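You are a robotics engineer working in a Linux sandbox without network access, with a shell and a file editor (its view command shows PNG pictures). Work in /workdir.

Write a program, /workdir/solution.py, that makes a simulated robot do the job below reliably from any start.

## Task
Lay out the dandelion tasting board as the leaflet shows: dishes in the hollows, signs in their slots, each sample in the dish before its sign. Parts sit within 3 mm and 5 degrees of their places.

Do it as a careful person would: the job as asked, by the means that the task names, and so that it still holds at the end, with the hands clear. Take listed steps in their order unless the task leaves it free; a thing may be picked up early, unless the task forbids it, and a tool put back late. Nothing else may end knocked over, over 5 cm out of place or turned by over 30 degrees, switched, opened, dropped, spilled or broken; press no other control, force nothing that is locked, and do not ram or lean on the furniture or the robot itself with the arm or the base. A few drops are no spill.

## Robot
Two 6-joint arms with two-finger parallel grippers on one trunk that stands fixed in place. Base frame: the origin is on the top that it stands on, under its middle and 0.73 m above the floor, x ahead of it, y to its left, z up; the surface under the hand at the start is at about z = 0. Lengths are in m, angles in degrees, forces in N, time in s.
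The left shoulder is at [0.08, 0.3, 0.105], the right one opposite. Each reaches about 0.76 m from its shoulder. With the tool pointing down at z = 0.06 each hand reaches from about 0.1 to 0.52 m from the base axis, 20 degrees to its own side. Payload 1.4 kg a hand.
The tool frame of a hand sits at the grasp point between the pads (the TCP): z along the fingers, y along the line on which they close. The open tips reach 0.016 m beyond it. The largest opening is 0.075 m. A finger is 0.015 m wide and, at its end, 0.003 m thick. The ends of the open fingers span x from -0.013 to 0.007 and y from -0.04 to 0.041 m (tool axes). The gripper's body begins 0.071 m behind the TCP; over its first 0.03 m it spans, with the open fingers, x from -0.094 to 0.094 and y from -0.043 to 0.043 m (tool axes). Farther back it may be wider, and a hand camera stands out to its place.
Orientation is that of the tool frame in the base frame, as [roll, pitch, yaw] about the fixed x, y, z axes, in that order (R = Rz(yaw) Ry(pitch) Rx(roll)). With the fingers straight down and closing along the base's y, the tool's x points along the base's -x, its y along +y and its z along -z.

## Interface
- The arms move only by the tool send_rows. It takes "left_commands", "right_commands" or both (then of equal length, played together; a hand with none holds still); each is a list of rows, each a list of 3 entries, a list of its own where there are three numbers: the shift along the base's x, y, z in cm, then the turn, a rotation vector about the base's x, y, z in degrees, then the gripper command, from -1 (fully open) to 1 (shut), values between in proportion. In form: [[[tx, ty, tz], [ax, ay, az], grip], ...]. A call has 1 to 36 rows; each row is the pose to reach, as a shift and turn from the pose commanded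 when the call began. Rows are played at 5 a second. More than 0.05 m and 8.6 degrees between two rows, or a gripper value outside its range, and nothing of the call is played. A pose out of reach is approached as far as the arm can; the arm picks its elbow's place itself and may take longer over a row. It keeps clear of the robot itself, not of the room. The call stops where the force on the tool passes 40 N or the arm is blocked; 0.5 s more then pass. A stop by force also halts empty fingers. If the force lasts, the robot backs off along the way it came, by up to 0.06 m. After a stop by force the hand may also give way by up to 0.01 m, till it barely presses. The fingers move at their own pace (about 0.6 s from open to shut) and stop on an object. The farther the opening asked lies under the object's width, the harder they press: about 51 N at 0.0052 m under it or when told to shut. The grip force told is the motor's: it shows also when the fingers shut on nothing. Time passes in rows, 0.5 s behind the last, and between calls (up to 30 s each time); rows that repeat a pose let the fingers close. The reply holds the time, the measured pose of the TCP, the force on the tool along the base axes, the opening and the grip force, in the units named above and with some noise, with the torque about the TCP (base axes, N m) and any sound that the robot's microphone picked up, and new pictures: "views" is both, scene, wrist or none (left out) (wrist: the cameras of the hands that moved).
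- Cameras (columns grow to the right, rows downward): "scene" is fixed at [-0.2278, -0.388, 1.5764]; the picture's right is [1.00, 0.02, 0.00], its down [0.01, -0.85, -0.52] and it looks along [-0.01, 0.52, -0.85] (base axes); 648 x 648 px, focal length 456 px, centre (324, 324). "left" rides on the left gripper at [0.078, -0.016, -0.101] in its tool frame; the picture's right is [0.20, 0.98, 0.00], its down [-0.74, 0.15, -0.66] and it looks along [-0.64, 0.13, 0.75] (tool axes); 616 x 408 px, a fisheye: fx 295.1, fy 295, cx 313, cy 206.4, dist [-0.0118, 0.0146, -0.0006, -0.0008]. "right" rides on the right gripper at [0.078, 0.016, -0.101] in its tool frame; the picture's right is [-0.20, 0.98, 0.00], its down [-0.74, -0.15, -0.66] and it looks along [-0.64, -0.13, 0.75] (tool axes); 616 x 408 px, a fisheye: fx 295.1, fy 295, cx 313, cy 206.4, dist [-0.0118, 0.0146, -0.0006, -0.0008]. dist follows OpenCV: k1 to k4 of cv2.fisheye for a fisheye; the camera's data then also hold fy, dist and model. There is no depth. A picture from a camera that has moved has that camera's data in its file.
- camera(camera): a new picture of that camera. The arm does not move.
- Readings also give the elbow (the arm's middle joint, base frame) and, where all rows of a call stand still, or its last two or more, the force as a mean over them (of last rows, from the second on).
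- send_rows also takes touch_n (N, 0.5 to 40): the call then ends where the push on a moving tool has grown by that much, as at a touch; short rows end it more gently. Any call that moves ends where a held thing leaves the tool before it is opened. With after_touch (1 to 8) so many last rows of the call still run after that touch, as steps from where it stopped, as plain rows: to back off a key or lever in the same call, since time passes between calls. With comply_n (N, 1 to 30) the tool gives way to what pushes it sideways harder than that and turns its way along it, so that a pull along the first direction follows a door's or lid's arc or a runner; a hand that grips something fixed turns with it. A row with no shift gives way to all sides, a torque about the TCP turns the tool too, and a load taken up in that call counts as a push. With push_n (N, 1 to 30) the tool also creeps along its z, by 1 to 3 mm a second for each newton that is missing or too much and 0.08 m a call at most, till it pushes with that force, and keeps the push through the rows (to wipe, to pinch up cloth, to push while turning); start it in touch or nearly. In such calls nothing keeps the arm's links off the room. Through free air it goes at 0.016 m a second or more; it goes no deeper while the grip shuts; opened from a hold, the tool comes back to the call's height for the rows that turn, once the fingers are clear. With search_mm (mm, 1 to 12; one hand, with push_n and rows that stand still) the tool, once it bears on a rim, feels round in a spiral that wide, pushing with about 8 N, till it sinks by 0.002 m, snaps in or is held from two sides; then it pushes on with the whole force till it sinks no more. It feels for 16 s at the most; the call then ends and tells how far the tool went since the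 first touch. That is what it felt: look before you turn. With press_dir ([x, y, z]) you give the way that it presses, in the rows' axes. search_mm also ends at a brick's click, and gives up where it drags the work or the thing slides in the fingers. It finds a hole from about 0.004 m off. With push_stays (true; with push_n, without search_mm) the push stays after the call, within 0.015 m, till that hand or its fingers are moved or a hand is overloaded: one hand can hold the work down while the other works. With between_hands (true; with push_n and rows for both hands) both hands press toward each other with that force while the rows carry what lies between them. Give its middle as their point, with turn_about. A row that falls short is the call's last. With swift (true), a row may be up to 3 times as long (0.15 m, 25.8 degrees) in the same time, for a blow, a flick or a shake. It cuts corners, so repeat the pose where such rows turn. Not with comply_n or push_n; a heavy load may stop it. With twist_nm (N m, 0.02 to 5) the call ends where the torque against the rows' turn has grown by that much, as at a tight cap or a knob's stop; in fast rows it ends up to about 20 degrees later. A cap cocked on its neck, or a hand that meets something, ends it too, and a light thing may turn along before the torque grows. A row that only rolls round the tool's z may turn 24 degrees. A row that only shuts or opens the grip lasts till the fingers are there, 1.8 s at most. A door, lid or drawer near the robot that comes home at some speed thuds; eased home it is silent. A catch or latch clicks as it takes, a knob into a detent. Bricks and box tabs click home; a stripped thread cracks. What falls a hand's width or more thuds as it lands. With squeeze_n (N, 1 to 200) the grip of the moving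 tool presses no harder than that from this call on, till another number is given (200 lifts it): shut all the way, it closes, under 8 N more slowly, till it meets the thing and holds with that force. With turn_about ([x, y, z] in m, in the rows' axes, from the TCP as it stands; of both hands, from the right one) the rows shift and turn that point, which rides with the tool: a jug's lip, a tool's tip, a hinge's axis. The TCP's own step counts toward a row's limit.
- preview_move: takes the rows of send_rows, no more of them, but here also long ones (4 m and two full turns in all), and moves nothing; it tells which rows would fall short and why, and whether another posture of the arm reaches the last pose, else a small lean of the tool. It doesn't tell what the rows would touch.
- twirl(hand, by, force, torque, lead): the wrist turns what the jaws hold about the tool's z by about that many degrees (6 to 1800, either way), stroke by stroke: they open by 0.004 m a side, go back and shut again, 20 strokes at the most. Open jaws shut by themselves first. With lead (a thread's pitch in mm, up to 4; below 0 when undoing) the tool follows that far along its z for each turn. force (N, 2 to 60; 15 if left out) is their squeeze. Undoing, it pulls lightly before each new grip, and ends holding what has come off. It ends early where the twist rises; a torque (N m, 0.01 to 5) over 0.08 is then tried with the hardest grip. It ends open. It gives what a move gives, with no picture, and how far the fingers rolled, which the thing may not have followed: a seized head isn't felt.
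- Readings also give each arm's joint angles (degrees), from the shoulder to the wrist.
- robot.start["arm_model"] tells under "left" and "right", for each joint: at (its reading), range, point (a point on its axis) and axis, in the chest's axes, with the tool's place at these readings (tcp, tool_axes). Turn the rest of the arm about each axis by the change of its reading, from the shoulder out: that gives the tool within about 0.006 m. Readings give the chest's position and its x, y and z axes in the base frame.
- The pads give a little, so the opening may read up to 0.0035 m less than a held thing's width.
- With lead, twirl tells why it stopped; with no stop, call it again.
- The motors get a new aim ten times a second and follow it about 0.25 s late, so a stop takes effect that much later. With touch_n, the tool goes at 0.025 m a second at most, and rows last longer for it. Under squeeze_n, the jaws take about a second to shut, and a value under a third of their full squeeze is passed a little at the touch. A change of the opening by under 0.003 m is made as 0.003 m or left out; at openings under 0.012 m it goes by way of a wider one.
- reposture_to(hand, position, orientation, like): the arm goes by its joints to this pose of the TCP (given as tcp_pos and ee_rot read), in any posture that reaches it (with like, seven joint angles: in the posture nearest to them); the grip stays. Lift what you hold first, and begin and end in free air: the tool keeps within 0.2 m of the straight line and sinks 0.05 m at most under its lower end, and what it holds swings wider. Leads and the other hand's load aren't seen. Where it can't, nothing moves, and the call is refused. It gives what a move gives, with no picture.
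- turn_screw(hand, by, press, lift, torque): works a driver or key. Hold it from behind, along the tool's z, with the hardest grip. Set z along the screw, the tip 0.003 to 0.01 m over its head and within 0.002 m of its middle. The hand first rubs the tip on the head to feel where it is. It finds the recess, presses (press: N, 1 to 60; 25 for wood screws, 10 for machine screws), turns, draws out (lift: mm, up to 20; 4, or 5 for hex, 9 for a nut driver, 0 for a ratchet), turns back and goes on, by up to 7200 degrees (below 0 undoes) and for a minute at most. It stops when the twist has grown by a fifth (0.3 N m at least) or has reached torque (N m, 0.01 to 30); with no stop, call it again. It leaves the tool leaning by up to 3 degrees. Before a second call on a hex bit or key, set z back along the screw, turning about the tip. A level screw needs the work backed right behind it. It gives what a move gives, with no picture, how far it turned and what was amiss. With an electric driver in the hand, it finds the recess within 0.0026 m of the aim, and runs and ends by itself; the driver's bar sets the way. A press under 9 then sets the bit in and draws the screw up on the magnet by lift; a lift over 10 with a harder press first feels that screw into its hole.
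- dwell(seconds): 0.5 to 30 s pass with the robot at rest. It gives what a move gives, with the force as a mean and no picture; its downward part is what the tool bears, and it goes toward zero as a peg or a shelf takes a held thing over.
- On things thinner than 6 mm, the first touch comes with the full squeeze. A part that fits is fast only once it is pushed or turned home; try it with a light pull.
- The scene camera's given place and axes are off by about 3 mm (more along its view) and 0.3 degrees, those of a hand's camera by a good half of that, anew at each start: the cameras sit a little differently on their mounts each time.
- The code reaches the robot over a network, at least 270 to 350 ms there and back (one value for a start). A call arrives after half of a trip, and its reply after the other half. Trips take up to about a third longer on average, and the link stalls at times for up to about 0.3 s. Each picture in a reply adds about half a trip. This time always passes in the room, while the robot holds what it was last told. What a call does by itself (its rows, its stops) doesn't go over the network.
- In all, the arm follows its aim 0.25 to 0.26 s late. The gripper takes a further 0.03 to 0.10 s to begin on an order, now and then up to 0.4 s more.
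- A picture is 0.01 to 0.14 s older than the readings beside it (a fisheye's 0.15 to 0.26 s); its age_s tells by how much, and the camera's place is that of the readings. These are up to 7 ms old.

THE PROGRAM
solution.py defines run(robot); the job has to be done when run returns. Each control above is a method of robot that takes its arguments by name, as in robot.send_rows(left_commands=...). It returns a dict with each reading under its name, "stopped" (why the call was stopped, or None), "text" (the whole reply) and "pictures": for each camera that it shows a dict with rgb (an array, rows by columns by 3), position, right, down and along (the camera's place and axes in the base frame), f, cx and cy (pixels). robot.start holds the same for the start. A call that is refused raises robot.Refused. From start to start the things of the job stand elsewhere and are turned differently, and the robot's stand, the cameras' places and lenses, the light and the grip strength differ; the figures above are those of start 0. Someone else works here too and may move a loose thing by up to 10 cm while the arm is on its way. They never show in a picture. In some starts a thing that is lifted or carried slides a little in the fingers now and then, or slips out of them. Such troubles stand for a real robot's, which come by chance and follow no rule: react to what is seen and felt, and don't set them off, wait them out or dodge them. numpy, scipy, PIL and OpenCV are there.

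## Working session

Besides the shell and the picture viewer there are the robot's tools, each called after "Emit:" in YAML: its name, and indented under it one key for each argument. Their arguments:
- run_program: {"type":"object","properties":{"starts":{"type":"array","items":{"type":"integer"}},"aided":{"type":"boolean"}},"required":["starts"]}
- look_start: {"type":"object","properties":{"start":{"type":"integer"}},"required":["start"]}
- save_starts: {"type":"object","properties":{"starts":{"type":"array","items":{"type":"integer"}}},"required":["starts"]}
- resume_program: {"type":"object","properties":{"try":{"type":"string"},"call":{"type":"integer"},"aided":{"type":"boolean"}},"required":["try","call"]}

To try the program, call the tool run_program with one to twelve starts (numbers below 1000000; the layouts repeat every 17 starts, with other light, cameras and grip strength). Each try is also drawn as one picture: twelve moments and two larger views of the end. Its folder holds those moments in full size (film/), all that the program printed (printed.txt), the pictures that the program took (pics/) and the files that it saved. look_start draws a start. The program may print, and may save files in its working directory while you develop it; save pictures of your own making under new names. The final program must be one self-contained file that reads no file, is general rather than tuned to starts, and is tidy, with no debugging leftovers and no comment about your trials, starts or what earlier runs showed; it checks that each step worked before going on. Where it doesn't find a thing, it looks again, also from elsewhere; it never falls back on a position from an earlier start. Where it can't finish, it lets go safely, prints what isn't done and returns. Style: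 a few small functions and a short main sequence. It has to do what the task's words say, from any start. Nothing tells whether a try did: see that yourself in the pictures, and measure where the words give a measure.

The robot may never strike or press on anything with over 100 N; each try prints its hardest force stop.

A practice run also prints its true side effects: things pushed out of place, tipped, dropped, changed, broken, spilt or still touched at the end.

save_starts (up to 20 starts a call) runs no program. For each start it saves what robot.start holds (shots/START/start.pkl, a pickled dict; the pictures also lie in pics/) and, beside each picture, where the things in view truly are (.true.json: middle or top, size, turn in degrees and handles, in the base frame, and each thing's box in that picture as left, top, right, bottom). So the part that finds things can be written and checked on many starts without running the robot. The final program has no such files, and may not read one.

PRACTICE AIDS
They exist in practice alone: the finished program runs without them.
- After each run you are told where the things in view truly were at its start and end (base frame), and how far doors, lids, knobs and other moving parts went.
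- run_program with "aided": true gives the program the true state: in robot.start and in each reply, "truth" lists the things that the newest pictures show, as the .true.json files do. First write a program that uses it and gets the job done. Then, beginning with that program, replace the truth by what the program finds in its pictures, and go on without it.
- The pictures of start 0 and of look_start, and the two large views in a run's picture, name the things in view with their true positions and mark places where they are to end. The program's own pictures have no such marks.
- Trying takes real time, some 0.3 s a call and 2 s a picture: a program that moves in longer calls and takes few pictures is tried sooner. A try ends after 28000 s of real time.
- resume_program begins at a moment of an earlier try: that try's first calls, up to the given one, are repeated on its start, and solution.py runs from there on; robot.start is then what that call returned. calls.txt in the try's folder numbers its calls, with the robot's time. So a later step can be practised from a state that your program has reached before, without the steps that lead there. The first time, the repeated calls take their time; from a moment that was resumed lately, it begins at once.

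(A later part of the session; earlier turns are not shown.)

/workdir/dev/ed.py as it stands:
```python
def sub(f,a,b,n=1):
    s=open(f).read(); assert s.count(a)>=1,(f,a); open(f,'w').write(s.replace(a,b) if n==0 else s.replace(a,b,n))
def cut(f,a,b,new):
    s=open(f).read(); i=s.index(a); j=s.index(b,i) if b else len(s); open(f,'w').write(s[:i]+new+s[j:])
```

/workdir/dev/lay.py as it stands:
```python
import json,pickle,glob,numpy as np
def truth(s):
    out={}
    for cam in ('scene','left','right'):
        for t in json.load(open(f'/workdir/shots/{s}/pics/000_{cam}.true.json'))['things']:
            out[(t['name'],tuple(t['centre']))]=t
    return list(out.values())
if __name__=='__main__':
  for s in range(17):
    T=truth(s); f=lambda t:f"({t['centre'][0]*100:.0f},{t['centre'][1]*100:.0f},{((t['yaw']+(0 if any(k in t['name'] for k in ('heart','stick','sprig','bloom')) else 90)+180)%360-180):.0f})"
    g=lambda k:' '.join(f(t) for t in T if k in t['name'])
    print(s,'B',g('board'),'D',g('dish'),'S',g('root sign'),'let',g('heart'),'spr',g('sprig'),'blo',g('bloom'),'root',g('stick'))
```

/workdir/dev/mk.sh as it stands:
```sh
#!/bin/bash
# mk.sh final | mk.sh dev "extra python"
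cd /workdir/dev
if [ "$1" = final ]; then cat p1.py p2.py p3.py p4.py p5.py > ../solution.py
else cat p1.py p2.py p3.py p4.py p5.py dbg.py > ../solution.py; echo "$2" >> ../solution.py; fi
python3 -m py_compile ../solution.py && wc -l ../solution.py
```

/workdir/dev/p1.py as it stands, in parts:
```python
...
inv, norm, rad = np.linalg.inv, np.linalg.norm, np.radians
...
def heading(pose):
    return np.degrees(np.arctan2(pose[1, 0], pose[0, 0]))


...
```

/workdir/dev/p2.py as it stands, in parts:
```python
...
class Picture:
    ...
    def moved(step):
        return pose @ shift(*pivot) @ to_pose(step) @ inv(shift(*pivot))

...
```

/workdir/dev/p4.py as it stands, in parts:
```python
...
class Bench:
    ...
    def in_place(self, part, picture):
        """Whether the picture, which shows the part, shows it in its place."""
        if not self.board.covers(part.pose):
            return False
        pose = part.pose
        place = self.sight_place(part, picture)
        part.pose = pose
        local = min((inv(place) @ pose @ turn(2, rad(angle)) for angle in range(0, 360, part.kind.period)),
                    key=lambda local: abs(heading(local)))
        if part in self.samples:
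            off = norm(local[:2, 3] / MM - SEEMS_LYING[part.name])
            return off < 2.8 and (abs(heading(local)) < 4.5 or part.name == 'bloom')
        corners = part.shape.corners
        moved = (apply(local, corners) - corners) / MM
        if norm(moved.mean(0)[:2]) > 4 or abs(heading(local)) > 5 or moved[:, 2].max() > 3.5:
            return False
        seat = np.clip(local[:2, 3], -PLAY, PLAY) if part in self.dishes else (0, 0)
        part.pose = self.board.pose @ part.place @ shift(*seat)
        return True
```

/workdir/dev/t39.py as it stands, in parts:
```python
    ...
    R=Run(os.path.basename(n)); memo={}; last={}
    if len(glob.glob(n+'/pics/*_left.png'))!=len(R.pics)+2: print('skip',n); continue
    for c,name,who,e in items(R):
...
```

```bash
cd /workdir/dev; sed -i 's/!=len(R.pics)+2/!=len(R.pics)+1 and n[-14:-11]=="017"[:3] or n.endswith("017_start9")/' t39.py; sed -i 's/if len(glob.glob(n+.\/pics\/\*_left.png.))!=.*: print/if n.endswith("017_start9"): print/' t39.py; time python3 t39.py 017
```

```text
skip /workdir/runs/017_start9
('dish', False) 42
  mean [  0.38   0.6    0.12   0.95  -0.31  -0.38   0.69   1.     0.99 290.88]
  min  [ -0.71  -0.71  -1.26  -0.91  -0.97  -1.07  -0.02   0.98   0.9  164.  ]
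  max  [  1.5    1.49   1.39   2.91   0.68   0.53   1.7    1.     1.   406.  ]
('sign', False) 36
  mean [  0.81   0.27  -1.69  -1.42  -0.74  -0.44   0.92   0.96   0.99 120.75]
  min  [-1.34 -0.76 -4.15 -3.69 -2.98 -1.7  -1.66  0.85  0.93 59.  ]
  max  [  2.38   1.5   -0.27   0.02   0.72   0.71   2.55   0.99   1.   199.  ]
('dish', True) 30
  mean [  0.59   0.56   0.14   1.    -0.3   -0.44   0.72   1.     0.89 115.67]
  min  [-1.94 -0.59 -0.94 -0.46 -0.98 -1.08  0.13  0.97  0.74 46.  ]
  max  [  1.86   1.59   1.64   3.06   0.16   0.43   1.59   1.     1.   171.  ]
('sign', True) 30
  mean [  1.08  -0.15  -1.31  -1.17  -0.27  -0.05   0.67   0.98   0.89 115.67]
  min  [-1.09 -1.6  -3.1  -2.8  -1.66 -0.65 -0.63  0.89  0.74 46.  ]
  max  [  3.48   1.06   0.35   0.41   1.02   0.59   1.25   1.     1.   171.  ]
real	0m15.085s
user	0m15.054s
sys	0m0.176s
```

```bash
cd /workdir/dev; python3 - <<'EOF'
from ed import *
sub('p4.py',"if norm(moved.mean(0)[:2]) > 4 or abs(heading(local)) > 5 or moved[:, 2].max() > 3.5:","if norm(moved.mean(0)[:2]) > 5 or abs(heading(local)) > 5 or moved[:, 2].max() > 4:")
EOF
./mk.sh dev ""; sed -n 1,60p t24.py
```

```text
1322 ../solution.py
exec(open('/workdir/dev/off.py').read())
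import lay as L
D0=pickle.load(open('ds0.pkl','rb')); D0={k:D0[k] for k in ('first','mount','errors')}
def bench_for(s):
    a=A(D0,False); a.allows=lambda *k:True; b=Bench(a); T=true_things(dict(truth=L.truth(s)))
    b.board.pose=[t for t in T if t.shape is BOARD][0].pose
    for p in b.parts:
        c=[t for t in T if t.shape is p.shape]
        if c: p.pose=c[0].pose; T.remove(c[0])
    b.holder.pose=level(np.mean([s.pose for s in b.signs],0)); b.signs.sort(key=lambda sign: apply(inv(b.holder.pose), sign.pose[:3, 3])[0])
    return b
def desc(g): return f"{np.degrees(np.arctan2(g.tool[0,2],-g.tool[2,2])):.0f}"+(f"L{np.degrees(np.arcsin(g.tool[1,2])):.0f}" if abs(g.tool[1,2])>.01 else '')+f"c{g.cost:.0f}"
def do(b,p):
    o=[]
    for k in range(3):
        try: g,fr,goal=plan(b.arm,p,b.board.pose@p.place,b.obstacles(p))
        except Trouble as e: o.append(p.name[:3]+'FAIL'); p.pose=b.board.pose@p.place; break
        final=b.board.covers(goal)
        o.append(p.name[:1]+desc(g)+('' if final else f'>({goal[0,3]:.2f},{goal[1,3]:.2f},{heading(goal):.0f})')); p.pose=goal
        if final: break
    return o
if __name__=='__main__':
  for s in range(17):
    b=bench_for(s); t0=time.time(); b.dishes.sort(key=lambda d:norm(d.pose[:2,3]-BASE[:2]))
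    for d,y in zip(b.dishes,ROWS.values()): d.place=shift(HOLLOW_X,y,HOLLOW_FLOOR)
    print(s,' '.join(x for p in b.dishes+b.signs+b.samples if p.pose is not None for x in do(b,p)),f'{time.time()-t0:.0f}s')
```

```bash
cd /workdir/dev; time python3 t24.py
```

```text
0 d0c0 d0c0 d10c10 d20c25 l20c0 r20c0 b26c6 s20c0 s-8c8 l0c0 r0c0 b0c0 1s
1 d0c0 d0c0 d0c0 d30c30>(0.38,0.55,38) d0c0 r20c0 l20c0 s20c0 b20c0 s-0c0>(0.25,0.35,95) s0c0 l0c0 r0c0 b0c0 5s
2 d0c0 d0c0 d0c0 d0c0 l32c12 r20c0 b43c23 s32c12 s0c0 l0c0 r0c0 b0c0 2s
3 d0c0 d0c0 d10c10 d20c25 r20c0 l20c0 b20c0 s20c0 s0c4 l0c0 r0c0 b0c0 1s
4 d0c0 d0c0 d10c15 d37c37>(0.30,0.63,54) d0c0 r20c0 l20c0 s20c0 b20c0 s0c0 l0c0 r0c0 b0c0 3s
5 d0c0 d0c0 d0c5 d0L12c36>(0.32,0.62,50) d0c0 l20c0 r20c0 b20c0 s20c0 s8c8>(0.17,0.43,130) s0c0 l0c0 r0c0 b0c0 4s
6 d0c0 d0c0 d10c10 d20c20 r20c0 l20c0 s20c0 b20c0 s0c0 l0c4 r0c0 b0c0 2s
7 d0c0 d0c0 d0c5 d20c20 l20c0 r20c0 b26c6 s20c0 s0c0 l0c0 r-0c0>(0.22,0.18,44) r0c0 b0c0 3s
8 d0c0 d0c0 d0c0 d0c0 r26c6 l38c18 s38c18 b48c28 s-35c35>(0.17,0.17,-90) s0c0 l0c0 r-0c0>(0.20,0.08,43) r0c0 b0c0 5s
9 d0c0 d0c0 d10c10 d10c15 l48c28 r20c0 b48c28 s26c6 s-0c0>(0.23,0.41,-68) s0c0 r0c0 b0c0 3s
10 d0c0 d0c0 d10c10 d30c35>(0.32,0.62,50) d0c0 r20c0 l20c0 s20c0 b20c0 s0c0 l0c0 r0c0 b0c0 3s
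11 d0c0 d10c10 d20c20 d44c44>(0.32,0.62,50) d0c0 l20c0 r20c0 b20c0 s20c0 s-0c0>(0.23,0.45,121) s0c0 l0c0 r0c0 b0c0 5s
12 d0c0 d0c0 d0c0 d10c10 r43c23 letFAIL bloFAIL sprFAIL s0c0 l0c0 r-0c0>(0.20,0.16,35) r0c0 b0c0 4s
13 d0c0 d0c0 d10c10 d30c30>(0.36,0.57,42) d0c0 l20c0 r20c0 b20c0 s20c0 s-0c0>(0.27,0.45,115) s0c0 l0c0 r0c0 b0c0 5s
14 d0c0 d0c5 d0c0 d20c30 l20c0 r20c0 b20c0 s20c0 s-8c12 r0c0 b0c0 1s
15 d0c0 d0c0 d20c20 d37c37>(0.32,0.62,50) d0c0 l20c0 r20c0 s20c0 b26c6 s0c0 l0c0 r0c0 b0c0 3s
16 d0c0 d0c0 d10c10 d30c30>(0.36,0.57,42) d0c0 r20c0 l20c0 b20c0 s20c0 s0c0 r0c0 b0c0 2s
real	0m52.120s
user	0m52.097s
sys	0m0.119s
```

Emit:
run_program:
  starts: [8,13,14,16,6,9,2,17,18,37,29,32]
  aided: true

```text
start 8: the program ran to its end; ended at 1195 s after 375 calls; force stops 0; side effects: none; picture: runs/018_start8/film.png
truly, at the start (base frame, m): tasting board middle [0.344, 0.172, 0.013], turned -92.0 degrees; tasting dish middle [0.248, 0.399, 0.011], turned -86.0 degrees; lettuce sign middle [0.438, -0.113, 0.038], turned -95.0 degrees; lettuce heart middle [0.146, -0.123, 0.014], turned -42.0 degrees; tasting dish middle [0.195, 0.507, 0.011], turned -105.0 degrees; leaf sign middle [0.499, -0.058, 0.038], turned -95.0 degrees; dandelion leaf sprig middle [0.143, 0.216, 0.01], turned -88.0 degrees; tasting dish middle [0.37, 0.399, 0.011], turned -93.0 degrees; flower sign middle [0.494, -0.118, 0.038], turned -95.0 degrees; dandelion bloom middle [0.291, -0.069, 0.009], turned -93.0 degrees; tasting dish middle [0.349, 0.51, 0.011], turned -82.0 degrees; root sign middle [0.443, -0.054, 0.038], turned -95.0 degrees; root stick middle [0.2, 0.059, 0.01], turned 86.0 degrees; spindle cap middle [0.327, -0.285, 0.009], turned -90.0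 degrees; mill hopper middle [0.402, -0.405, 0.023], turned -90.0 degrees; tasting leaflet middle [0.564, 0.215, 0.133], turned -86.0 degrees
truly, at the end (base frame, m): tasting board middle [0.344, 0.172, 0.013], turned -92.0 degrees; tasting dish middle [0.321, 0.052, 0.031], turned -92.0 degrees; lettuce sign middle [0.411, 0.289, 0.042], turned -93.0 degrees; lettuce heart middle [0.328, 0.292, 0.038], turned 0.0 degrees; tasting dish middle [0.33, 0.293, 0.031], turned -93.0 degrees; leaf sign middle [0.407, 0.209, 0.042], turned -94.0 degrees; dandelion leaf sprig middle [0.328, 0.212, 0.034], turned -3.0 degrees; tasting dish middle [0.327, 0.212, 0.031], turned -92.0 degrees; flower sign middle [0.404, 0.129, 0.042], turned -92.0 degrees; dandelion bloom middle [0.325, 0.132, 0.033], turned -119.0 degrees; tasting dish middle [0.324, 0.133, 0.031], turned -92.0 degrees; root sign middle [0.401, 0.049, 0.042], turned -92.0 degrees; root stick middle [0.319, 0.052, 0.034], turned -1.0 degrees; spindle cap middle [0.327, -0.285, 0.009], turned -90.0 degrees; mill hopper middle [0.402, -0.405, 0.023], turned -90.0 degrees; spacer collar middle [0.237, -0.285, 0.008], turned -90.0 degrees
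[181] Trying again: the fingers do not get down beside the sprig sign
dis(-0.8,-0.7,z20,0d,t0) dis(-0.6,0.3,z20,0d,t0) dis(-0.4,-0.6,z20,0d,t0) dis(-0.2,0.4,z20,-1d,t0) rooS(-0.3,-0.9,z10,0d,t0) bloS(-0.1,-0.9,z10,0d,t0) sprS(0.1,-0.8,z10,-2d,t0) letS(1.3,-0.7,z10,-1d,t0) roo(-2.8,-0.8,z24,1d,t0) blo(0.4,-0.6,z24,-117d,t0) spr(0.6,-0.6,z24,-1d,t0) let(-2.2,-0.6,z24,2d,t0)
calls 374 pics 222 cpu 69

start 13: the program ran to its end; ended at 949 s after 305 calls; force stops 0; side effects: none; picture: runs/018_start13/film.png
truly, at the start (base frame, m): tasting board middle [0.426, 0.321, 0.013], turned -90.0 degrees; tasting dish middle [0.197, 0.527, 0.011], turned -116.0 degrees; lettuce sign middle [0.384, 0.041, 0.038], turned -102.0 degrees; lettuce heart middle [0.237, 0.032, 0.014], turned -8.0 degrees; tasting dish middle [0.266, 0.626, 0.011], turned -84.0 degrees; leaf sign middle [0.452, 0.088, 0.038], turned -102.0 degrees; dandelion leaf sprig middle [0.303, 0.455, 0.01], turned -93.0 degrees; tasting dish middle [0.431, 0.551, 0.011], turned -78.0 degrees; flower sign middle [0.439, 0.029, 0.038], turned -102.0 degrees; dandelion bloom middle [0.227, 0.197, 0.009], turned -99.0 degrees; tasting dish middle [0.521, 0.633, 0.011], turned -86.0 degrees; root sign middle [0.397, 0.1, 0.038], turned -102.0 degrees; root stick middle [0.288, 0.221, 0.01], turned 73.0 degrees; mill hopper middle [0.452, -0.255, 0.023], turned -90.0 degrees; grounds drawer middle [0.298, -0.246, 0.024], turned -86.0 degrees; spindle cap middle [0.377, -0.135, 0.009], turned -90.0 degrees
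truly, at the end (base frame, m): tasting board middle [0.426, 0.321, 0.013], turned -90.0 degrees; tasting dish middle [0.407, 0.281, 0.031], turned -90.0 degrees; lettuce sign middle [0.488, 0.441, 0.042], turned -90.0 degrees; lettuce heart middle [0.406, 0.441, 0.038], turned -1.0 degrees; tasting dish middle [0.407, 0.201, 0.031], turned -90.0 degrees; leaf sign middle [0.488, 0.36, 0.042], turned -90.0 degrees; dandelion leaf sprig middle [0.405, 0.361, 0.034], turned 3.0 degrees; tasting dish middle [0.408, 0.361, 0.031], turned -90.0 degrees; flower sign middle [0.488, 0.28, 0.042], turned -90.0 degrees; dandelion bloom middle [0.408, 0.281, 0.033], turned -157.0 degrees; tasting dish middle [0.408, 0.441, 0.031], turned -90.0 degrees; root sign middle [0.487, 0.201, 0.042], turned -90.0 degrees; root stick middle [0.405, 0.2, 0.034], turned 1.0 degrees; mill hopper middle [0.452, -0.255, 0.023], turned -90.0 degrees; grounds drawer middle [0.298, -0.246, 0.024], turned -86.0 degrees; spindle cap middle [0.377, -0.135, 0.009], turned -90.0 degrees
dis(-1.0,0.0,z20,0d,t0) dis(-1.0,0.0,z20,0d,t0) dis(-0.0,-0.0,z20,0d,t0) dis(-0.0,0.0,z20,0d,t0) rooS(-0.6,0.0,z10,0d,t0) bloS(0.4,-1.0,z10,0d,t0) sprS(0.4,-1.0,z10,0d,t0) letS(0.4,0.0,z10,0d,t0) roo(-3.0,-1.0,z24,1d,t0) blo(-0.0,0.0,z24,-157d,t0) spr(-3.0,-0.0,z24,3d,t0) let(-2.0,0.0,z24,-1d,t0)
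calls 304 pics 176 cpu 63

start 14: the program ran to its end; ended at 931 s after 289 calls; force stops 0; side effects: none; picture: runs/018_start14/film.png
truly, at the start (base frame, m): tasting board middle [0.388, 0.361, 0.013], turned -89.0 degrees; tasting dish middle [0.226, 0.596, 0.011], turned -69.0 degrees; lettuce sign middle [0.393, 0.033, 0.038], turned -85.0 degrees; tasting dish middle [0.302, 0.704, 0.011], turned -100.0 degrees; leaf sign middle [0.444, 0.097, 0.038], turned -85.0 degrees; dandelion leaf sprig middle [0.239, 0.464, 0.01], turned -85.0 degrees; tasting dish middle [0.506, 0.612, 0.011], turned -91.0 degrees; flower sign middle [0.449, 0.037, 0.038], turned -85.0 degrees; dandelion bloom middle [0.296, 0.109, 0.009], turned -129.0 degrees; tasting dish middle [0.375, 0.618, 0.011], turned -98.0 degrees; root sign middle [0.389, 0.092, 0.038], turned -85.0 degrees; root stick middle [0.226, 0.344, 0.01], turned 114.0 degrees; mill hopper middle [0.452, -0.205, 0.023], turned -90.0 degrees; grounds drawer middle [0.298, -0.196, 0.024], turned -86.0 degrees; burr spindle middle [0.447, -0.505, 0.073], turned -90.0 degrees; tasting leaflet middle [0.631, 0.294, 0.133], turned -89.0 degrees
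truly, at the end (base frame, m): tasting board middle [0.388, 0.361, 0.013], turned -89.0 degrees; tasting dish middle [0.371, 0.242, 0.031], turned -89.0 degrees; lettuce sign middle [0.448, 0.482, 0.042], turned -90.0 degrees; lettuce heart middle [0.367, 0.481, 0.038], turned 2.0 degrees; tasting dish middle [0.369, 0.402, 0.031], turned 91.0 degrees; leaf sign middle [0.449, 0.402, 0.042], turned -90.0 degrees; dandelion leaf sprig middle [0.368, 0.401, 0.034], turned 1.0 degrees; tasting dish middle [0.368, 0.481, 0.031], turned -89.0 degrees; flower sign middle [0.45, 0.322, 0.042], turned -89.0 degrees; dandelion bloom middle [0.369, 0.322, 0.033], turned 21.0 degrees; tasting dish middle [0.37, 0.321, 0.031], turned -89.0 degrees; root sign middle [0.451, 0.242, 0.042], turned -90.0 degrees; root stick middle [0.371, 0.241, 0.034], turned 1.0 degrees; mill hopper middle [0.452, -0.205, 0.023], turned -90.0 degrees; grounds drawer middle [0.298, -0.196, 0.024], turned -86.0 degrees; burr spindle middle [0.447, -0.505, 0.073], turned -90.0 degrees
[43] Trying again: the dish for the bloom is no longer where it was
dis(-1.1,1.3,z20,0d,t0) dis(-0.7,0.3,z20,0d,t0) dis(-0.3,1.3,z20,0d,t0) dis(0.1,0.3,z20,0d,t0) rooS(-0.7,-0.1,z10,-1d,t0) bloS(-0.3,-0.1,z10,0d,t0) sprS(0.1,-0.1,z10,-1d,t0) letS(0.5,-0.1,z10,-1d,t0) roo(-1.1,0.3,z24,0d,t0) blo(-1.7,1.3,z24,20d,t0) spr(-1.3,0.3,z24,0d,t0) let(-0.9,0.3,z24,1d,t0)
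calls 288 pics 172 cpu 60

start 16: the program ran to its end; ended at 1426 s after 431 calls; force stops 0; side effects: none; picture: runs/018_start16/film.png
truly, at the start (base frame, m): tasting board middle [0.403, 0.32, 0.013], turned -93.0 degrees; tasting dish middle [0.283, 0.552, 0.011], turned -83.0 degrees; lettuce sign middle [0.389, 0.045, 0.038], turned -90.0 degrees; tasting dish middle [0.276, 0.664, 0.011], turned -94.0 degrees; leaf sign middle [0.445, 0.105, 0.038], turned -90.0 degrees; dandelion leaf sprig middle [0.24, 0.412, 0.01], turned -79.0 degrees; tasting dish middle [0.485, 0.545, 0.011], turned -85.0 degrees; flower sign middle [0.445, 0.045, 0.038], turned -90.0 degrees; dandelion bloom middle [0.315, 0.09, 0.009], turned -106.0 degrees; tasting dish middle [0.468, 0.663, 0.011], turned -95.0 degrees; root sign middle [0.389, 0.105, 0.038], turned -90.0 degrees; root stick middle [0.238, 0.285, 0.01], turned 72.0 degrees; mill hopper middle [0.452, -0.255, 0.023], turned -90.0 degrees; grounds drawer middle [0.298, -0.246, 0.024], turned -86.0 degrees; spindle cap middle [0.377, -0.135, 0.009], turned -90.0 degrees; tasting leaflet middle [0.626, 0.272, 0.133], turned -89.0 degrees
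truly, at the end (base frame, m): tasting board middle [0.404, 0.32, 0.013], turned -93.0 degrees; tasting dish middle [0.379, 0.202, 0.031], turned -93.0 degrees; lettuce sign middle [0.474, 0.437, 0.042], turned -93.0 degrees; lettuce heart middle [0.429, 0.455, 0.056], turned -7.0 degrees; tasting dish middle [0.383, 0.281, 0.031], turned -93.0 degrees; leaf sign middle [0.468, 0.357, 0.042], turned -94.0 degrees; dandelion leaf sprig middle [0.387, 0.361, 0.034], turned -3.0 degrees; tasting dish middle [0.387, 0.361, 0.031], turned -93.0 degrees; flower sign middle [0.464, 0.277, 0.042], turned -93.0 degrees; dandelion bloom middle [0.382, 0.282, 0.033], turned 21.0 degrees; tasting dish middle [0.391, 0.44, 0.031], turned -93.0 degrees; root sign middle [0.459, 0.197, 0.042], turned -93.0 degrees; root stick middle [0.377, 0.201, 0.034], turned -2.0 degrees; mill hopper middle [0.452, -0.255, 0.023], turned -90.0 degrees; grounds drawer middle [0.298, -0.246, 0.024], turned -86.0 degrees; spindle cap middle [0.377, -0.135, 0.009], turned -90.0 degrees
[219] Trying again: the arm does not reach that far
[252] Trying again: the lettuce is no longer where it was
[265] Trying again: the arm does not reach that far
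[275] Trying again: the lettuce is no longer where it was
[281] Trying again: the lettuce is no longer where it was
[288] Trying again: the lettuce is no longer where it was
[363] Trying again: the lettuce is no longer where it was
[397] Trying again: the lettuce is no longer where it was
[426] Trying again: the lettuce is not to be seen
[427] not done: lettuce
dis(-0.8,0.9,z20,0d,t0) dis(-0.9,-0.0,z20,0d,t0) dis(-1.1,0.1,z20,0d,t0) dis(-1.3,-0.8,z20,0d,t0) rooS(-0.2,0.0,z10,0d,t0) bloS(0.6,0.2,z10,0d,t0) sprS(0.4,0.3,z10,-1d,t0) letS(2.2,0.5,z10,0d,t3) roo(-2.7,-0.2,z24,1d,t0) blo(-2.0,0.9,z24,24d,t0) spr(-1.1,0.1,z24,0d,t0) let(35.9,16.1,z42,-4d,t0)
calls 430 pics 273 cpu 82

start 6: the program ran to its end; ended at 1192 s after 356 calls; force stops 0; side effects: none; picture: runs/018_start6/film.png
truly, at the start (base frame, m): tasting board middle [0.401, 0.326, 0.013], turned -95.0 degrees; tasting dish middle [0.225, 0.56, 0.011], turned -93.0 degrees; lettuce sign middle [0.404, 0.021, 0.038], turned -79.0 degrees; lettuce heart middle [0.157, 0.06, 0.014], turned -6.0 degrees; tasting dish middle [0.25, 0.653, 0.011], turned -73.0 degrees; leaf sign middle [0.447, 0.091, 0.038], turned -79.0 degrees; dandelion leaf sprig middle [0.23, 0.387, 0.01], turned -55.0 degrees; tasting dish middle [0.449, 0.551, 0.011], turned -88.0 degrees; flower sign middle [0.459, 0.032, 0.038], turned -79.0 degrees; dandelion bloom middle [0.254, 0.13, 0.009], turned -113.0 degrees; tasting dish middle [0.423, 0.647, 0.011], turned -102.0 degrees; root sign middle [0.392, 0.08, 0.038], turned -79.0 degrees; root stick middle [0.22, 0.244, 0.01], turned 101.0 degrees; mill hopper middle [0.452, -0.255, 0.023], turned -90.0 degrees; grounds drawer middle [0.298, -0.246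, 0.024], turned -86.0 degrees; spindle cap middle [0.377, -0.135, 0.009], turned -90.0 degrees
truly, at the end (base frame, m): tasting board middle [0.401, 0.326, 0.013], turned -95.0 degrees; tasting dish middle [0.374, 0.208, 0.031], turned -95.0 degrees; lettuce sign middle [0.473, 0.441, 0.042], turned -95.0 degrees; lettuce heart middle [0.395, 0.447, 0.038], turned -4.0 degrees; tasting dish middle [0.38, 0.288, 0.031], turned -95.0 degrees; leaf sign middle [0.467, 0.361, 0.042], turned -95.0 degrees; dandelion leaf sprig middle [0.385, 0.368, 0.034], turned -8.0 degrees; tasting dish middle [0.386, 0.368, 0.031], turned -95.0 degrees; flower sign middle [0.46, 0.281, 0.042], turned -95.0 degrees; dandelion bloom middle [0.38, 0.288, 0.033], turned 13.0 degrees; tasting dish middle [0.394, 0.448, 0.031], turned -95.0 degrees; root sign middle [0.453, 0.201, 0.042], turned -95.0 degrees; root stick middle [0.372, 0.208, 0.034], turned -5.0 degrees; mill hopper middle [0.452, -0.255, 0.023], turned -90.0 degrees; grounds drawer middle [0.298, -0.246, 0.024], turned -86.0 degrees; spindle cap middle [0.377, -0.135, 0.009], turned -90.0 degrees
[311] Trying again: the lettuce is not to be seen
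[338] Trying again: the lettuce is not to be seen
[352] not done: lettuce
dis(1.4,0.1,z20,0d,t0) dis(0.4,0.3,z20,0d,t0) dis(-0.6,0.5,z20,0d,t0) dis(0.4,0.9,z20,0d,t0) rooS(1.1,0.0,z10,0d,t0) bloS(1.1,0.3,z10,0d,t0) sprS(1.1,0.6,z10,0d,t0) letS(0.1,0.8,z10,0d,t0) roo(-0.6,-0.1,z24,0d,t0) blo(0.4,0.3,z24,18d,t0) spr(-1.6,0.4,z24,-3d,t0) let(1.5,0.0,z24,1d,t0)
calls 355 pics 234 cpu 75

start 9: the program ran to its end; ended at 1071 s after 335 calls; force stops 0; side effects: none; picture: runs/018_start9/film.png
truly, at the start (base frame, m): tasting board middle [0.414, 0.307, 0.013], turned -94.0 degrees; tasting dish middle [0.259, 0.535, 0.011], turned -90.0 degrees; lettuce sign middle [0.463, -0.018, 0.038], turned -57.0 degrees; tasting dish middle [0.248, 0.643, 0.011], turned -124.0 degrees; leaf sign middle [0.478, 0.063, 0.038], turned -57.0 degrees; dandelion leaf sprig middle [0.243, 0.418, 0.01], turned -105.0 degrees; tasting dish middle [0.463, 0.531, 0.011], turned -84.0 degrees; flower sign middle [0.51, 0.013, 0.038], turned -57.0 degrees; dandelion bloom middle [0.357, 0.031, 0.009], turned -111.0 degrees; tasting dish middle [0.432, 0.63, 0.011], turned -94.0 degrees; root sign middle [0.43, 0.033, 0.038], turned -57.0 degrees; root stick middle [0.246, 0.293, 0.01], turned 51.0 degrees; mill hopper middle [0.452, -0.255, 0.023], turned -90.0 degrees; grounds drawer middle [0.298, -0.246, 0.024], turned -86.0 degrees; spindle cap middle [0.377, -0.135, 0.009], turned -90.0 degrees; spacer collar middle [0.287, -0.135, 0.008], turned -90.0 degrees
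truly, at the end (base frame, m): tasting board middle [0.414, 0.307, 0.013], turned -94.0 degrees; tasting dish middle [0.387, 0.188, 0.031], turned -95.0 degrees; lettuce sign middle [0.484, 0.421, 0.042], turned -95.0 degrees; lettuce heart middle [0.406, 0.428, 0.038], turned -4.0 degrees; tasting dish middle [0.392, 0.268, 0.031], turned 86.0 degrees; leaf sign middle [0.478, 0.342, 0.042], turned -96.0 degrees; dandelion leaf sprig middle [0.398, 0.348, 0.034], turned -4.0 degrees; tasting dish middle [0.399, 0.348, 0.031], turned -94.0 degrees; flower sign middle [0.473, 0.262, 0.042], turned -94.0 degrees; dandelion bloom middle [0.393, 0.267, 0.033], turned 0.0 degrees; tasting dish middle [0.406, 0.428, 0.031], turned -94.0 degrees; root sign middle [0.467, 0.182, 0.042], turned -94.0 degrees; root stick middle [0.385, 0.188, 0.034], turned -4.0 degrees; mill hopper middle [0.452, -0.255, 0.023], turned -90.0 degrees; grounds drawer middle [0.298, -0.246, 0.024], turned -86.0 degrees; spindle cap middle [0.377, -0.135, 0.009], turned -90.0 degrees
dis(-0.6,-0.6,z20,-1d,t0) dis(-1.2,-0.4,z20,0d,t0) dis(0.2,-0.1,z20,0d,t0) dis(1.6,0.1,z20,0d,t0) rooS(-0.0,-1.0,z10,0d,t0) bloS(0.4,-0.8,z10,0d,t0) sprS(-0.2,-0.6,z10,-2d,t0) letS(0.3,-1.4,z10,-1d,t0) roo(-2.6,-0.7,z24,0d,t0) blo(-0.2,-1.4,z24,4d,t0) spr(-0.8,-0.2,z24,0d,t0) let(1.6,0.1,z24,0d,t0)
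calls 334 pics 201 cpu 64

start 2: the program ran to its end; ended at 1073 s after 337 calls; force stops 0; side effects: none; picture: runs/018_start2/film.png
truly, at the start (base frame, m): tasting board middle [0.418, 0.208, 0.013], turned -91.0 degrees; tasting dish middle [0.191, 0.443, 0.011], turned -115.0 degrees; lettuce sign middle [0.439, -0.09, 0.038], turned -100.0 degrees; lettuce heart middle [0.168, 0.025, 0.014], turned 33.0 degrees; tasting dish middle [0.29, 0.556, 0.011], turned -80.0 degrees; leaf sign middle [0.505, -0.04, 0.038], turned -100.0 degrees; dandelion leaf sprig middle [0.266, 0.282, 0.01], turned -107.0 degrees; tasting dish middle [0.404, 0.436, 0.011], turned -97.0 degrees; flower sign middle [0.494, -0.099, 0.038], turned -100.0 degrees; dandelion bloom middle [0.274, 0.066, 0.009], turned -85.0 degrees; tasting dish middle [0.439, 0.551, 0.011], turned -124.0 degrees; root sign middle [0.45, -0.031, 0.038], turned -100.0 degrees; root stick middle [0.209, 0.155, 0.01], turned 69.0 degrees; mill hopper middle [0.452, -0.355, 0.023], turned -90.0 degrees; spindle cap middle [0.377, -0.235, 0.009], turned -90.0 degrees; grounds drawer middle [0.298, -0.346, 0.024], turned -86.0 degrees
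truly, at the end (base frame, m): tasting board middle [0.418, 0.208, 0.013], turned -91.0 degrees; tasting dish middle [0.397, 0.088, 0.031], turned -91.0 degrees; lettuce sign middle [0.482, 0.327, 0.042], turned -91.0 degrees; lettuce heart middle [0.4, 0.328, 0.038], turned 0.0 degrees; tasting dish middle [0.399, 0.168, 0.031], turned -91.0 degrees; leaf sign middle [0.48, 0.246, 0.042], turned -93.0 degrees; dandelion leaf sprig middle [0.401, 0.247, 0.034], turned -2.0 degrees; tasting dish middle [0.4, 0.248, 0.031], turned -91.0 degrees; flower sign middle [0.478, 0.166, 0.042], turned -91.0 degrees; dandelion bloom middle [0.399, 0.167, 0.033], turned -126.0 degrees; tasting dish middle [0.401, 0.329, 0.031], turned 89.0 degrees; root sign middle [0.476, 0.087, 0.042], turned -91.0 degrees; root stick middle [0.395, 0.087, 0.034], turned -1.0 degrees; mill hopper middle [0.452, -0.355, 0.023], turned -90.0 degrees; spindle cap middle [0.377, -0.235, 0.009], turned -90.0 degrees; grounds drawer middle [0.298, -0.346, 0.024], turned -86.0 degrees
[230] Trying again: the arm does not reach that far
[252] Trying again: the arm does not reach that far
dis(-0.9,-0.3,z20,0d,t0) dis(-0.3,-0.3,z20,0d,t0) dis(-0.7,-0.3,z20,0d,t0) dis(-1.1,0.7,z20,0d,t0) rooS(-1.5,0.0,z10,0d,t3) bloS(-0.9,-0.9,z10,0d,t0) sprS(-0.3,-0.9,z10,-2d,t0) letS(0.3,0.1,z10,0d,t0) roo(-2.9,-1.4,z24,0d,t0) blo(-0.3,-1.3,z24,-125d,t0) spr(0.3,-1.3,z24,-1d,t0) let(-2.1,-0.3,z24,1d,t0)
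calls 336 pics 199 cpu 62

start 17: the program ran to its end; ended at 991 s after 313 calls; force stops 0; side effects: none; picture: runs/018_start17/film.png
truly, at the start (base frame, m): tasting board middle [0.414, 0.311, 0.013], turned -81.0 degrees; tasting dish middle [0.248, 0.547, 0.011], turned -97.0 degrees; lettuce sign middle [0.438, -0.004, 0.038], turned -87.0 degrees; lettuce heart middle [0.203, 0.115, 0.014], turned 19.0 degrees; tasting dish middle [0.222, 0.635, 0.011], turned -105.0 degrees; leaf sign middle [0.491, 0.059, 0.038], turned -87.0 degrees; dandelion leaf sprig middle [0.228, 0.43, 0.01], turned -89.0 degrees; tasting dish middle [0.464, 0.556, 0.011], turned -83.0 degrees; flower sign middle [0.494, -0.001, 0.038], turned -87.0 degrees; dandelion bloom middle [0.311, 0.076, 0.009], turned -68.0 degrees; tasting dish middle [0.458, 0.67, 0.011], turned -79.0 degrees; root sign middle [0.435, 0.056, 0.038], turned -87.0 degrees; root stick middle [0.219, 0.25, 0.01], turned 72.0 degrees; mill hopper middle [0.452, -0.255, 0.023], turned -90.0 degrees; grounds drawer middle [0.298, -0.246, 0.024], turned -86.0 degrees; spindle cap middle [0.377, -0.135, 0.009], turned -90.0 degrees
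truly, at the end (base frame, m): tasting board middle [0.414, 0.311, 0.013], turned -81.0 degrees; tasting dish middle [0.414, 0.19, 0.031], turned -81.0 degrees; lettuce sign middle [0.457, 0.439, 0.042], turned -82.0 degrees; lettuce heart middle [0.38, 0.427, 0.038], turned 10.0 degrees; tasting dish middle [0.402, 0.269, 0.031], turned -81.0 degrees; leaf sign middle [0.47, 0.36, 0.042], turned -81.0 degrees; dandelion leaf sprig middle [0.39, 0.348, 0.034], turned 8.0 degrees; tasting dish middle [0.39, 0.348, 0.031], turned -81.0 degrees; flower sign middle [0.482, 0.281, 0.042], turned -80.0 degrees; dandelion bloom middle [0.403, 0.268, 0.033], turned -116.0 degrees; tasting dish middle [0.379, 0.428, 0.031], turned -81.0 degrees; root sign middle [0.494, 0.202, 0.042], turned -81.0 degrees; root stick middle [0.412, 0.19, 0.034], turned 10.0 degrees; mill hopper middle [0.452, -0.255, 0.023], turned -90.0 degrees; grounds drawer middle [0.298, -0.246, 0.024], turned -86.0 degrees; spindle cap middle [0.377, -0.135, 0.009], turned -90.0 degrees
[231] Trying again: the arm does not reach that far
dis(-0.9,0.5,z20,0d,t0) dis(-0.4,0.4,z20,0d,t0) dis(0.1,0.3,z20,0d,t0) dis(1.7,1.0,z20,0d,t0) rooS(0.4,-0.2,z10,0d,t0) bloS(0.9,-0.3,z10,1d,t0) sprS(1.4,-0.4,z10,0d,t0) letS(0.9,-0.3,z10,-1d,t0) roo(-2.9,0.8,z24,1d,t0) blo(0.4,-0.7,z24,-125d,t0) spr(0.1,0.3,z24,-1d,t0) let(2.6,-0.1,z24,1d,t0)
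calls 312 pics 183 cpu 63

start 18: the program ran to its end; ended at 1260 s after 391 calls; force stops 0; side effects: none; picture: runs/018_start18/film.png
truly, at the start (base frame, m): tasting board middle [0.428, 0.309, 0.013], turned -86.0 degrees; tasting dish middle [0.284, 0.55, 0.011], turned -91.0 degrees; lettuce sign middle [0.419, 0.025, 0.038], turned -99.0 degrees; lettuce heart middle [0.334, 0.024, 0.014], turned -19.0 degrees; tasting dish middle [0.253, 0.646, 0.011], turned -94.0 degrees; leaf sign middle [0.484, 0.076, 0.038], turned -99.0 degrees; dandelion leaf sprig middle [0.263, 0.37, 0.01], turned -108.0 degrees; tasting dish middle [0.409, 0.545, 0.011], turned -71.0 degrees; flower sign middle [0.475, 0.017, 0.038], turned -99.0 degrees; dandelion bloom middle [0.24, 0.121, 0.009], turned -116.0 degrees; tasting dish middle [0.551, 0.603, 0.011], turned -85.0 degrees; root sign middle [0.428, 0.085, 0.038], turned -99.0 degrees; root stick middle [0.281, 0.207, 0.01], turned 95.0 degrees; mill hopper middle [0.452, -0.255, 0.023], turned -90.0 degrees; grounds drawer middle [0.298, -0.246, 0.024], turned -86.0 degrees; spindle cap middle [0.377, -0.135, 0.009], turned -90.0 degrees
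truly, at the end (base frame, m): tasting board middle [0.428, 0.309, 0.013], turned -86.0 degrees; tasting dish middle [0.416, 0.188, 0.031], turned -86.0 degrees; lettuce sign middle [0.482, 0.433, 0.042], turned -86.0 degrees; lettuce heart middle [0.402, 0.427, 0.038], turned 4.0 degrees; tasting dish middle [0.412, 0.267, 0.031], turned -86.0 degrees; leaf sign middle [0.487, 0.353, 0.042], turned -87.0 degrees; dandelion leaf sprig middle [0.406, 0.347, 0.034], turned 3.0 degrees; tasting dish middle [0.407, 0.348, 0.031], turned -87.0 degrees; flower sign middle [0.492, 0.273, 0.042], turned -86.0 degrees; dandelion bloom middle [0.412, 0.268, 0.033], turned 33.0 degrees; tasting dish middle [0.403, 0.427, 0.031], turned -87.0 degrees; root sign middle [0.497, 0.193, 0.042], turned -86.0 degrees; root stick middle [0.414, 0.188, 0.034], turned 4.0 degrees; mill hopper middle [0.452, -0.255, 0.023], turned -90.0 degrees; grounds drawer middle [0.298, -0.246, 0.024], turned -86.0 degrees; spindle cap middle [0.377, -0.135, 0.009], turned -90.0 degrees
[87] Trying again: the fingers do not get down beside the dish for the lettuce
[283] Trying again: something is in the way of the root
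dis(-2.4,0.1,z20,0d,t0) dis(-0.9,-0.8,z20,0d,t0) dis(-0.2,0.4,z20,-1d,t0) dis(1.3,-0.5,z20,-1d,t0) rooS(-0.9,-0.5,z10,0d,t0) bloS(-0.3,-0.4,z10,0d,t0) sprS(0.3,-0.2,z10,-1d,t0) letS(0.9,-0.1,z10,0d,t0) roo(-4.4,0.3,z24,0d,t0) blo(-0.8,0.2,z24,29d,t0) spr(-1.3,-0.6,z24,-1d,t0) let(0.3,-0.5,z24,0d,t0)
calls 390 pics 233 cpu 72

start 37: the program ran to its end; ended at 1218 s after 356 calls; force stops 0; side effects: none; picture: runs/018_start37/film.png
truly, at the start (base frame, m): tasting board middle [0.362, 0.366, 0.013], turned -94.0 degrees; tasting dish middle [0.232, 0.602, 0.011], turned -96.0 degrees; lettuce sign middle [0.383, 0.054, 0.038], turned -74.0 degrees; lettuce heart middle [0.261, 0.032, 0.014], turned -35.0 degrees; tasting dish middle [0.17, 0.705, 0.011], turned -58.0 degrees; leaf sign middle [0.42, 0.127, 0.038], turned -74.0 degrees; dandelion leaf sprig middle [0.177, 0.386, 0.01], turned -57.0 degrees; tasting dish middle [0.395, 0.599, 0.011], turned -90.0 degrees; flower sign middle [0.436, 0.069, 0.038], turned -74.0 degrees; tasting dish middle [0.432, 0.681, 0.011], turned -80.0 degrees; root sign middle [0.366, 0.111, 0.038], turned -74.0 degrees; root stick middle [0.201, 0.227, 0.01], turned 82.0 degrees; mill hopper middle [0.402, -0.205, 0.023], turned -90.0 degrees; tasting leaflet middle [0.578, 0.371, 0.133], turned -91.0 degrees; grounds drawer middle [0.248, -0.196, 0.024], turned -86.0 degrees; burr spindle middle [0.397, -0.505, 0.073], turned -90.0 degrees
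truly, at the end (base frame, m): tasting board middle [0.362, 0.366, 0.013], turned -94.0 degrees; tasting dish middle [0.336, 0.247, 0.031], turned -94.0 degrees; lettuce sign middle [0.433, 0.482, 0.042], turned -95.0 degrees; lettuce heart middle [0.353, 0.487, 0.038], turned -4.0 degrees; tasting dish middle [0.347, 0.408, 0.031], turned -95.0 degrees; leaf sign middle [0.427, 0.401, 0.042], turned -95.0 degrees; dandelion leaf sprig middle [0.346, 0.408, 0.034], turned -5.0 degrees; tasting dish middle [0.341, 0.328, 0.031], turned -94.0 degrees; flower sign middle [0.42, 0.321, 0.042], turned -94.0 degrees; dandelion bloom middle [0.34, 0.328, 0.033], turned 19.0 degrees; tasting dish middle [0.354, 0.487, 0.031], turned -94.0 degrees; root sign middle [0.415, 0.242, 0.042], turned -95.0 degrees; root stick middle [0.334, 0.248, 0.034], turned -4.0 degrees; mill hopper middle [0.402, -0.205, 0.023], turned -90.0 degrees; grounds drawer middle [0.248, -0.196, 0.024], turned -86.0 degrees; burr spindle middle [0.397, -0.505, 0.073], turned -90.0 degrees
[294] Trying again: the lettuce is not to be seen
[322] Trying again: the lettuce is not to be seen
[350] Trying again: the lettuce is not to be seen
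[352] not done: lettuce
dis(0.4,-0.5,z20,0d,t0) dis(-0.3,0.6,z20,0d,t0) dis(0.1,0.9,z20,-1d,t0) dis(1.6,0.1,z20,0d,t0) rooS(-0.1,-0.0,z10,-1d,t0) bloS(-0.6,-0.8,z10,0d,t4) sprS(0.8,-0.6,z10,-1d,t0) letS(1.1,0.7,z10,-1d,t0) roo(-1.7,0.3,z24,0d,t0) blo(-1.3,0.6,z24,23d,t0) spr(-0.9,0.8,z24,-1d,t0) let(0.6,0.1,z24,0d,t0)
calls 355 pics 238 cpu 77

start 29: the program ran to its end; ended at 1019 s after 316 calls; force stops 0; side effects: none; picture: runs/018_start29/film.png
truly, at the start (base frame, m): tasting board middle [0.385, 0.225, 0.013], turned -91.0 degrees; tasting dish middle [0.188, 0.427, 0.011], turned -53.0 degrees; lettuce sign middle [0.493, -0.112, 0.038], turned -70.0 degrees; lettuce heart middle [0.157, 0.04, 0.014], turned 19.0 degrees; tasting dish middle [0.302, 0.527, 0.011], turned -83.0 degrees; leaf sign middle [0.525, -0.036, 0.038], turned -70.0 degrees; dandelion leaf sprig middle [0.254, 0.285, 0.01], turned -94.0 degrees; tasting dish middle [0.415, 0.443, 0.011], turned -90.0 degrees; flower sign middle [0.545, -0.092, 0.038], turned -70.0 degrees; dandelion bloom middle [0.284, -0.001, 0.009], turned -57.0 degrees; tasting dish middle [0.449, 0.521, 0.011], turned -97.0 degrees; root sign middle [0.472, -0.055, 0.038], turned -70.0 degrees; root stick middle [0.214, 0.155, 0.01], turned 103.0 degrees; mill hopper middle [0.452, -0.355, 0.023], turned -90.0 degrees; spindle cap middle [0.377, -0.235, 0.009], turned -90.0 degrees; grounds drawer middle [0.298, -0.346, 0.024], turned -86.0 degrees
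truly, at the end (base frame, m): tasting board middle [0.385, 0.225, 0.013], turned -91.0 degrees; tasting dish middle [0.364, 0.105, 0.031], turned -92.0 degrees; lettuce sign middle [0.45, 0.343, 0.042], turned -92.0 degrees; lettuce heart middle [0.371, 0.345, 0.038], turned -2.0 degrees; tasting dish middle [0.366, 0.185, 0.031], turned -92.0 degrees; leaf sign middle [0.448, 0.263, 0.042], turned -92.0 degrees; dandelion leaf sprig middle [0.37, 0.265, 0.034], turned -2.0 degrees; tasting dish middle [0.369, 0.266, 0.031], turned -92.0 degrees; flower sign middle [0.447, 0.183, 0.042], turned -92.0 degrees; dandelion bloom middle [0.366, 0.185, 0.033], turned -91.0 degrees; tasting dish middle [0.37, 0.345, 0.031], turned -92.0 degrees; root sign middle [0.445, 0.103, 0.042], turned -91.0 degrees; root stick middle [0.362, 0.105, 0.034], turned -1.0 degrees; mill hopper middle [0.452, -0.355, 0.023], turned -90.0 degrees; spindle cap middle [0.377, -0.235, 0.009], turned -90.0 degrees; grounds drawer middle [0.298, -0.346, 0.024], turned -86.0 degrees
[117] Trying again: the fingers do not get down beside the lettuce sign
dis(-0.9,-0.3,z20,-1d,t0) dis(-0.3,-0.3,z20,-1d,t0) dis(1.3,0.7,z20,-1d,t0) dis(0.9,-0.3,z20,-1d,t0) rooS(0.5,-0.9,z10,0d,t0) bloS(1.1,-0.9,z10,-1d,t0) sprS(0.7,-0.9,z10,-1d,t0) letS(1.3,-0.9,z10,-1d,t0) roo(-2.9,-0.4,z24,0d,t0) blo(-0.3,-0.3,z24,-90d,t0) spr(2.3,-0.3,z24,-1d,t0) let(1.9,-0.3,z24,-1d,t0)
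calls 315 pics 188 cpu 62

start 32: the program ran to its end; ended at 1019 s after 311 calls; force stops 0; side effects: none; picture: runs/018_start32/film.png
truly, at the start (base frame, m): tasting board middle [0.393, 0.376, 0.013], turned -90.0 degrees; tasting dish middle [0.178, 0.565, 0.011], turned -84.0 degrees; lettuce sign middle [0.432, 0.022, 0.038], turned -70.0 degrees; lettuce heart middle [0.291, 0.035, 0.014], turned 26.0 degrees; tasting dish middle [0.294, 0.655, 0.011], turned -106.0 degrees; leaf sign middle [0.464, 0.098, 0.038], turned -70.0 degrees; dandelion leaf sprig middle [0.19, 0.424, 0.01], turned -52.0 degrees; tasting dish middle [0.464, 0.606, 0.011], turned -83.0 degrees; flower sign middle [0.485, 0.042, 0.038], turned -70.0 degrees; dandelion bloom middle [0.284, 0.12, 0.009], turned -122.0 degrees; tasting dish middle [0.516, 0.71, 0.011], turned -58.0 degrees; root sign middle [0.412, 0.079, 0.038], turned -70.0 degrees; root stick middle [0.261, 0.323, 0.01], turned 83.0 degrees; mill hopper middle [0.452, -0.205, 0.023], turned -90.0 degrees; grounds drawer middle [0.298, -0.196, 0.024], turned -86.0 degrees; burr spindle middle [0.447, -0.505, 0.073], turned -90.0 degrees
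truly, at the end (base frame, m): tasting board middle [0.393, 0.376, 0.013], turned -90.0 degrees; tasting dish middle [0.374, 0.257, 0.031], turned -90.0 degrees; lettuce sign middle [0.455, 0.496, 0.042], turned -91.0 degrees; lettuce heart middle [0.375, 0.496, 0.038], turned 0.0 degrees; tasting dish middle [0.374, 0.336, 0.031], turned -90.0 degrees; leaf sign middle [0.454, 0.416, 0.042], turned -90.0 degrees; dandelion leaf sprig middle [0.374, 0.416, 0.034], turned 1.0 degrees; tasting dish middle [0.375, 0.416, 0.031], turned -89.0 degrees; flower sign middle [0.455, 0.336, 0.042], turned -89.0 degrees; dandelion bloom middle [0.375, 0.337, 0.033], turned 3.0 degrees; tasting dish middle [0.375, 0.497, 0.031], turned -90.0 degrees; root sign middle [0.455, 0.256, 0.042], turned -91.0 degrees; root stick middle [0.374, 0.257, 0.034], turned 1.0 degrees; mill hopper middle [0.452, -0.205, 0.023], turned -90.0 degrees; grounds drawer middle [0.298, -0.196, 0.024], turned -86.0 degrees; burr spindle middle [0.447, -0.505, 0.073], turned -90.0 degrees
dis(-1.0,1.0,z20,0d,t0) dis(-1.0,0.0,z20,0d,t0) dis(-0.0,-0.0,z20,1d,t0) dis(-0.0,1.0,z20,0d,t0) rooS(0.4,0.0,z10,-1d,t0) bloS(0.4,0.0,z10,1d,t0) sprS(-0.6,-0.0,z10,0d,t3) letS(0.4,0.0,z10,-1d,t0) roo(-1.0,1.0,z24,1d,t0) blo(-0.0,1.0,z24,3d,t0) spr(-1.0,-0.0,z24,1d,t0) let(-0.0,0.0,z24,0d,t0)
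calls 310 pics 191 cpu 63
```

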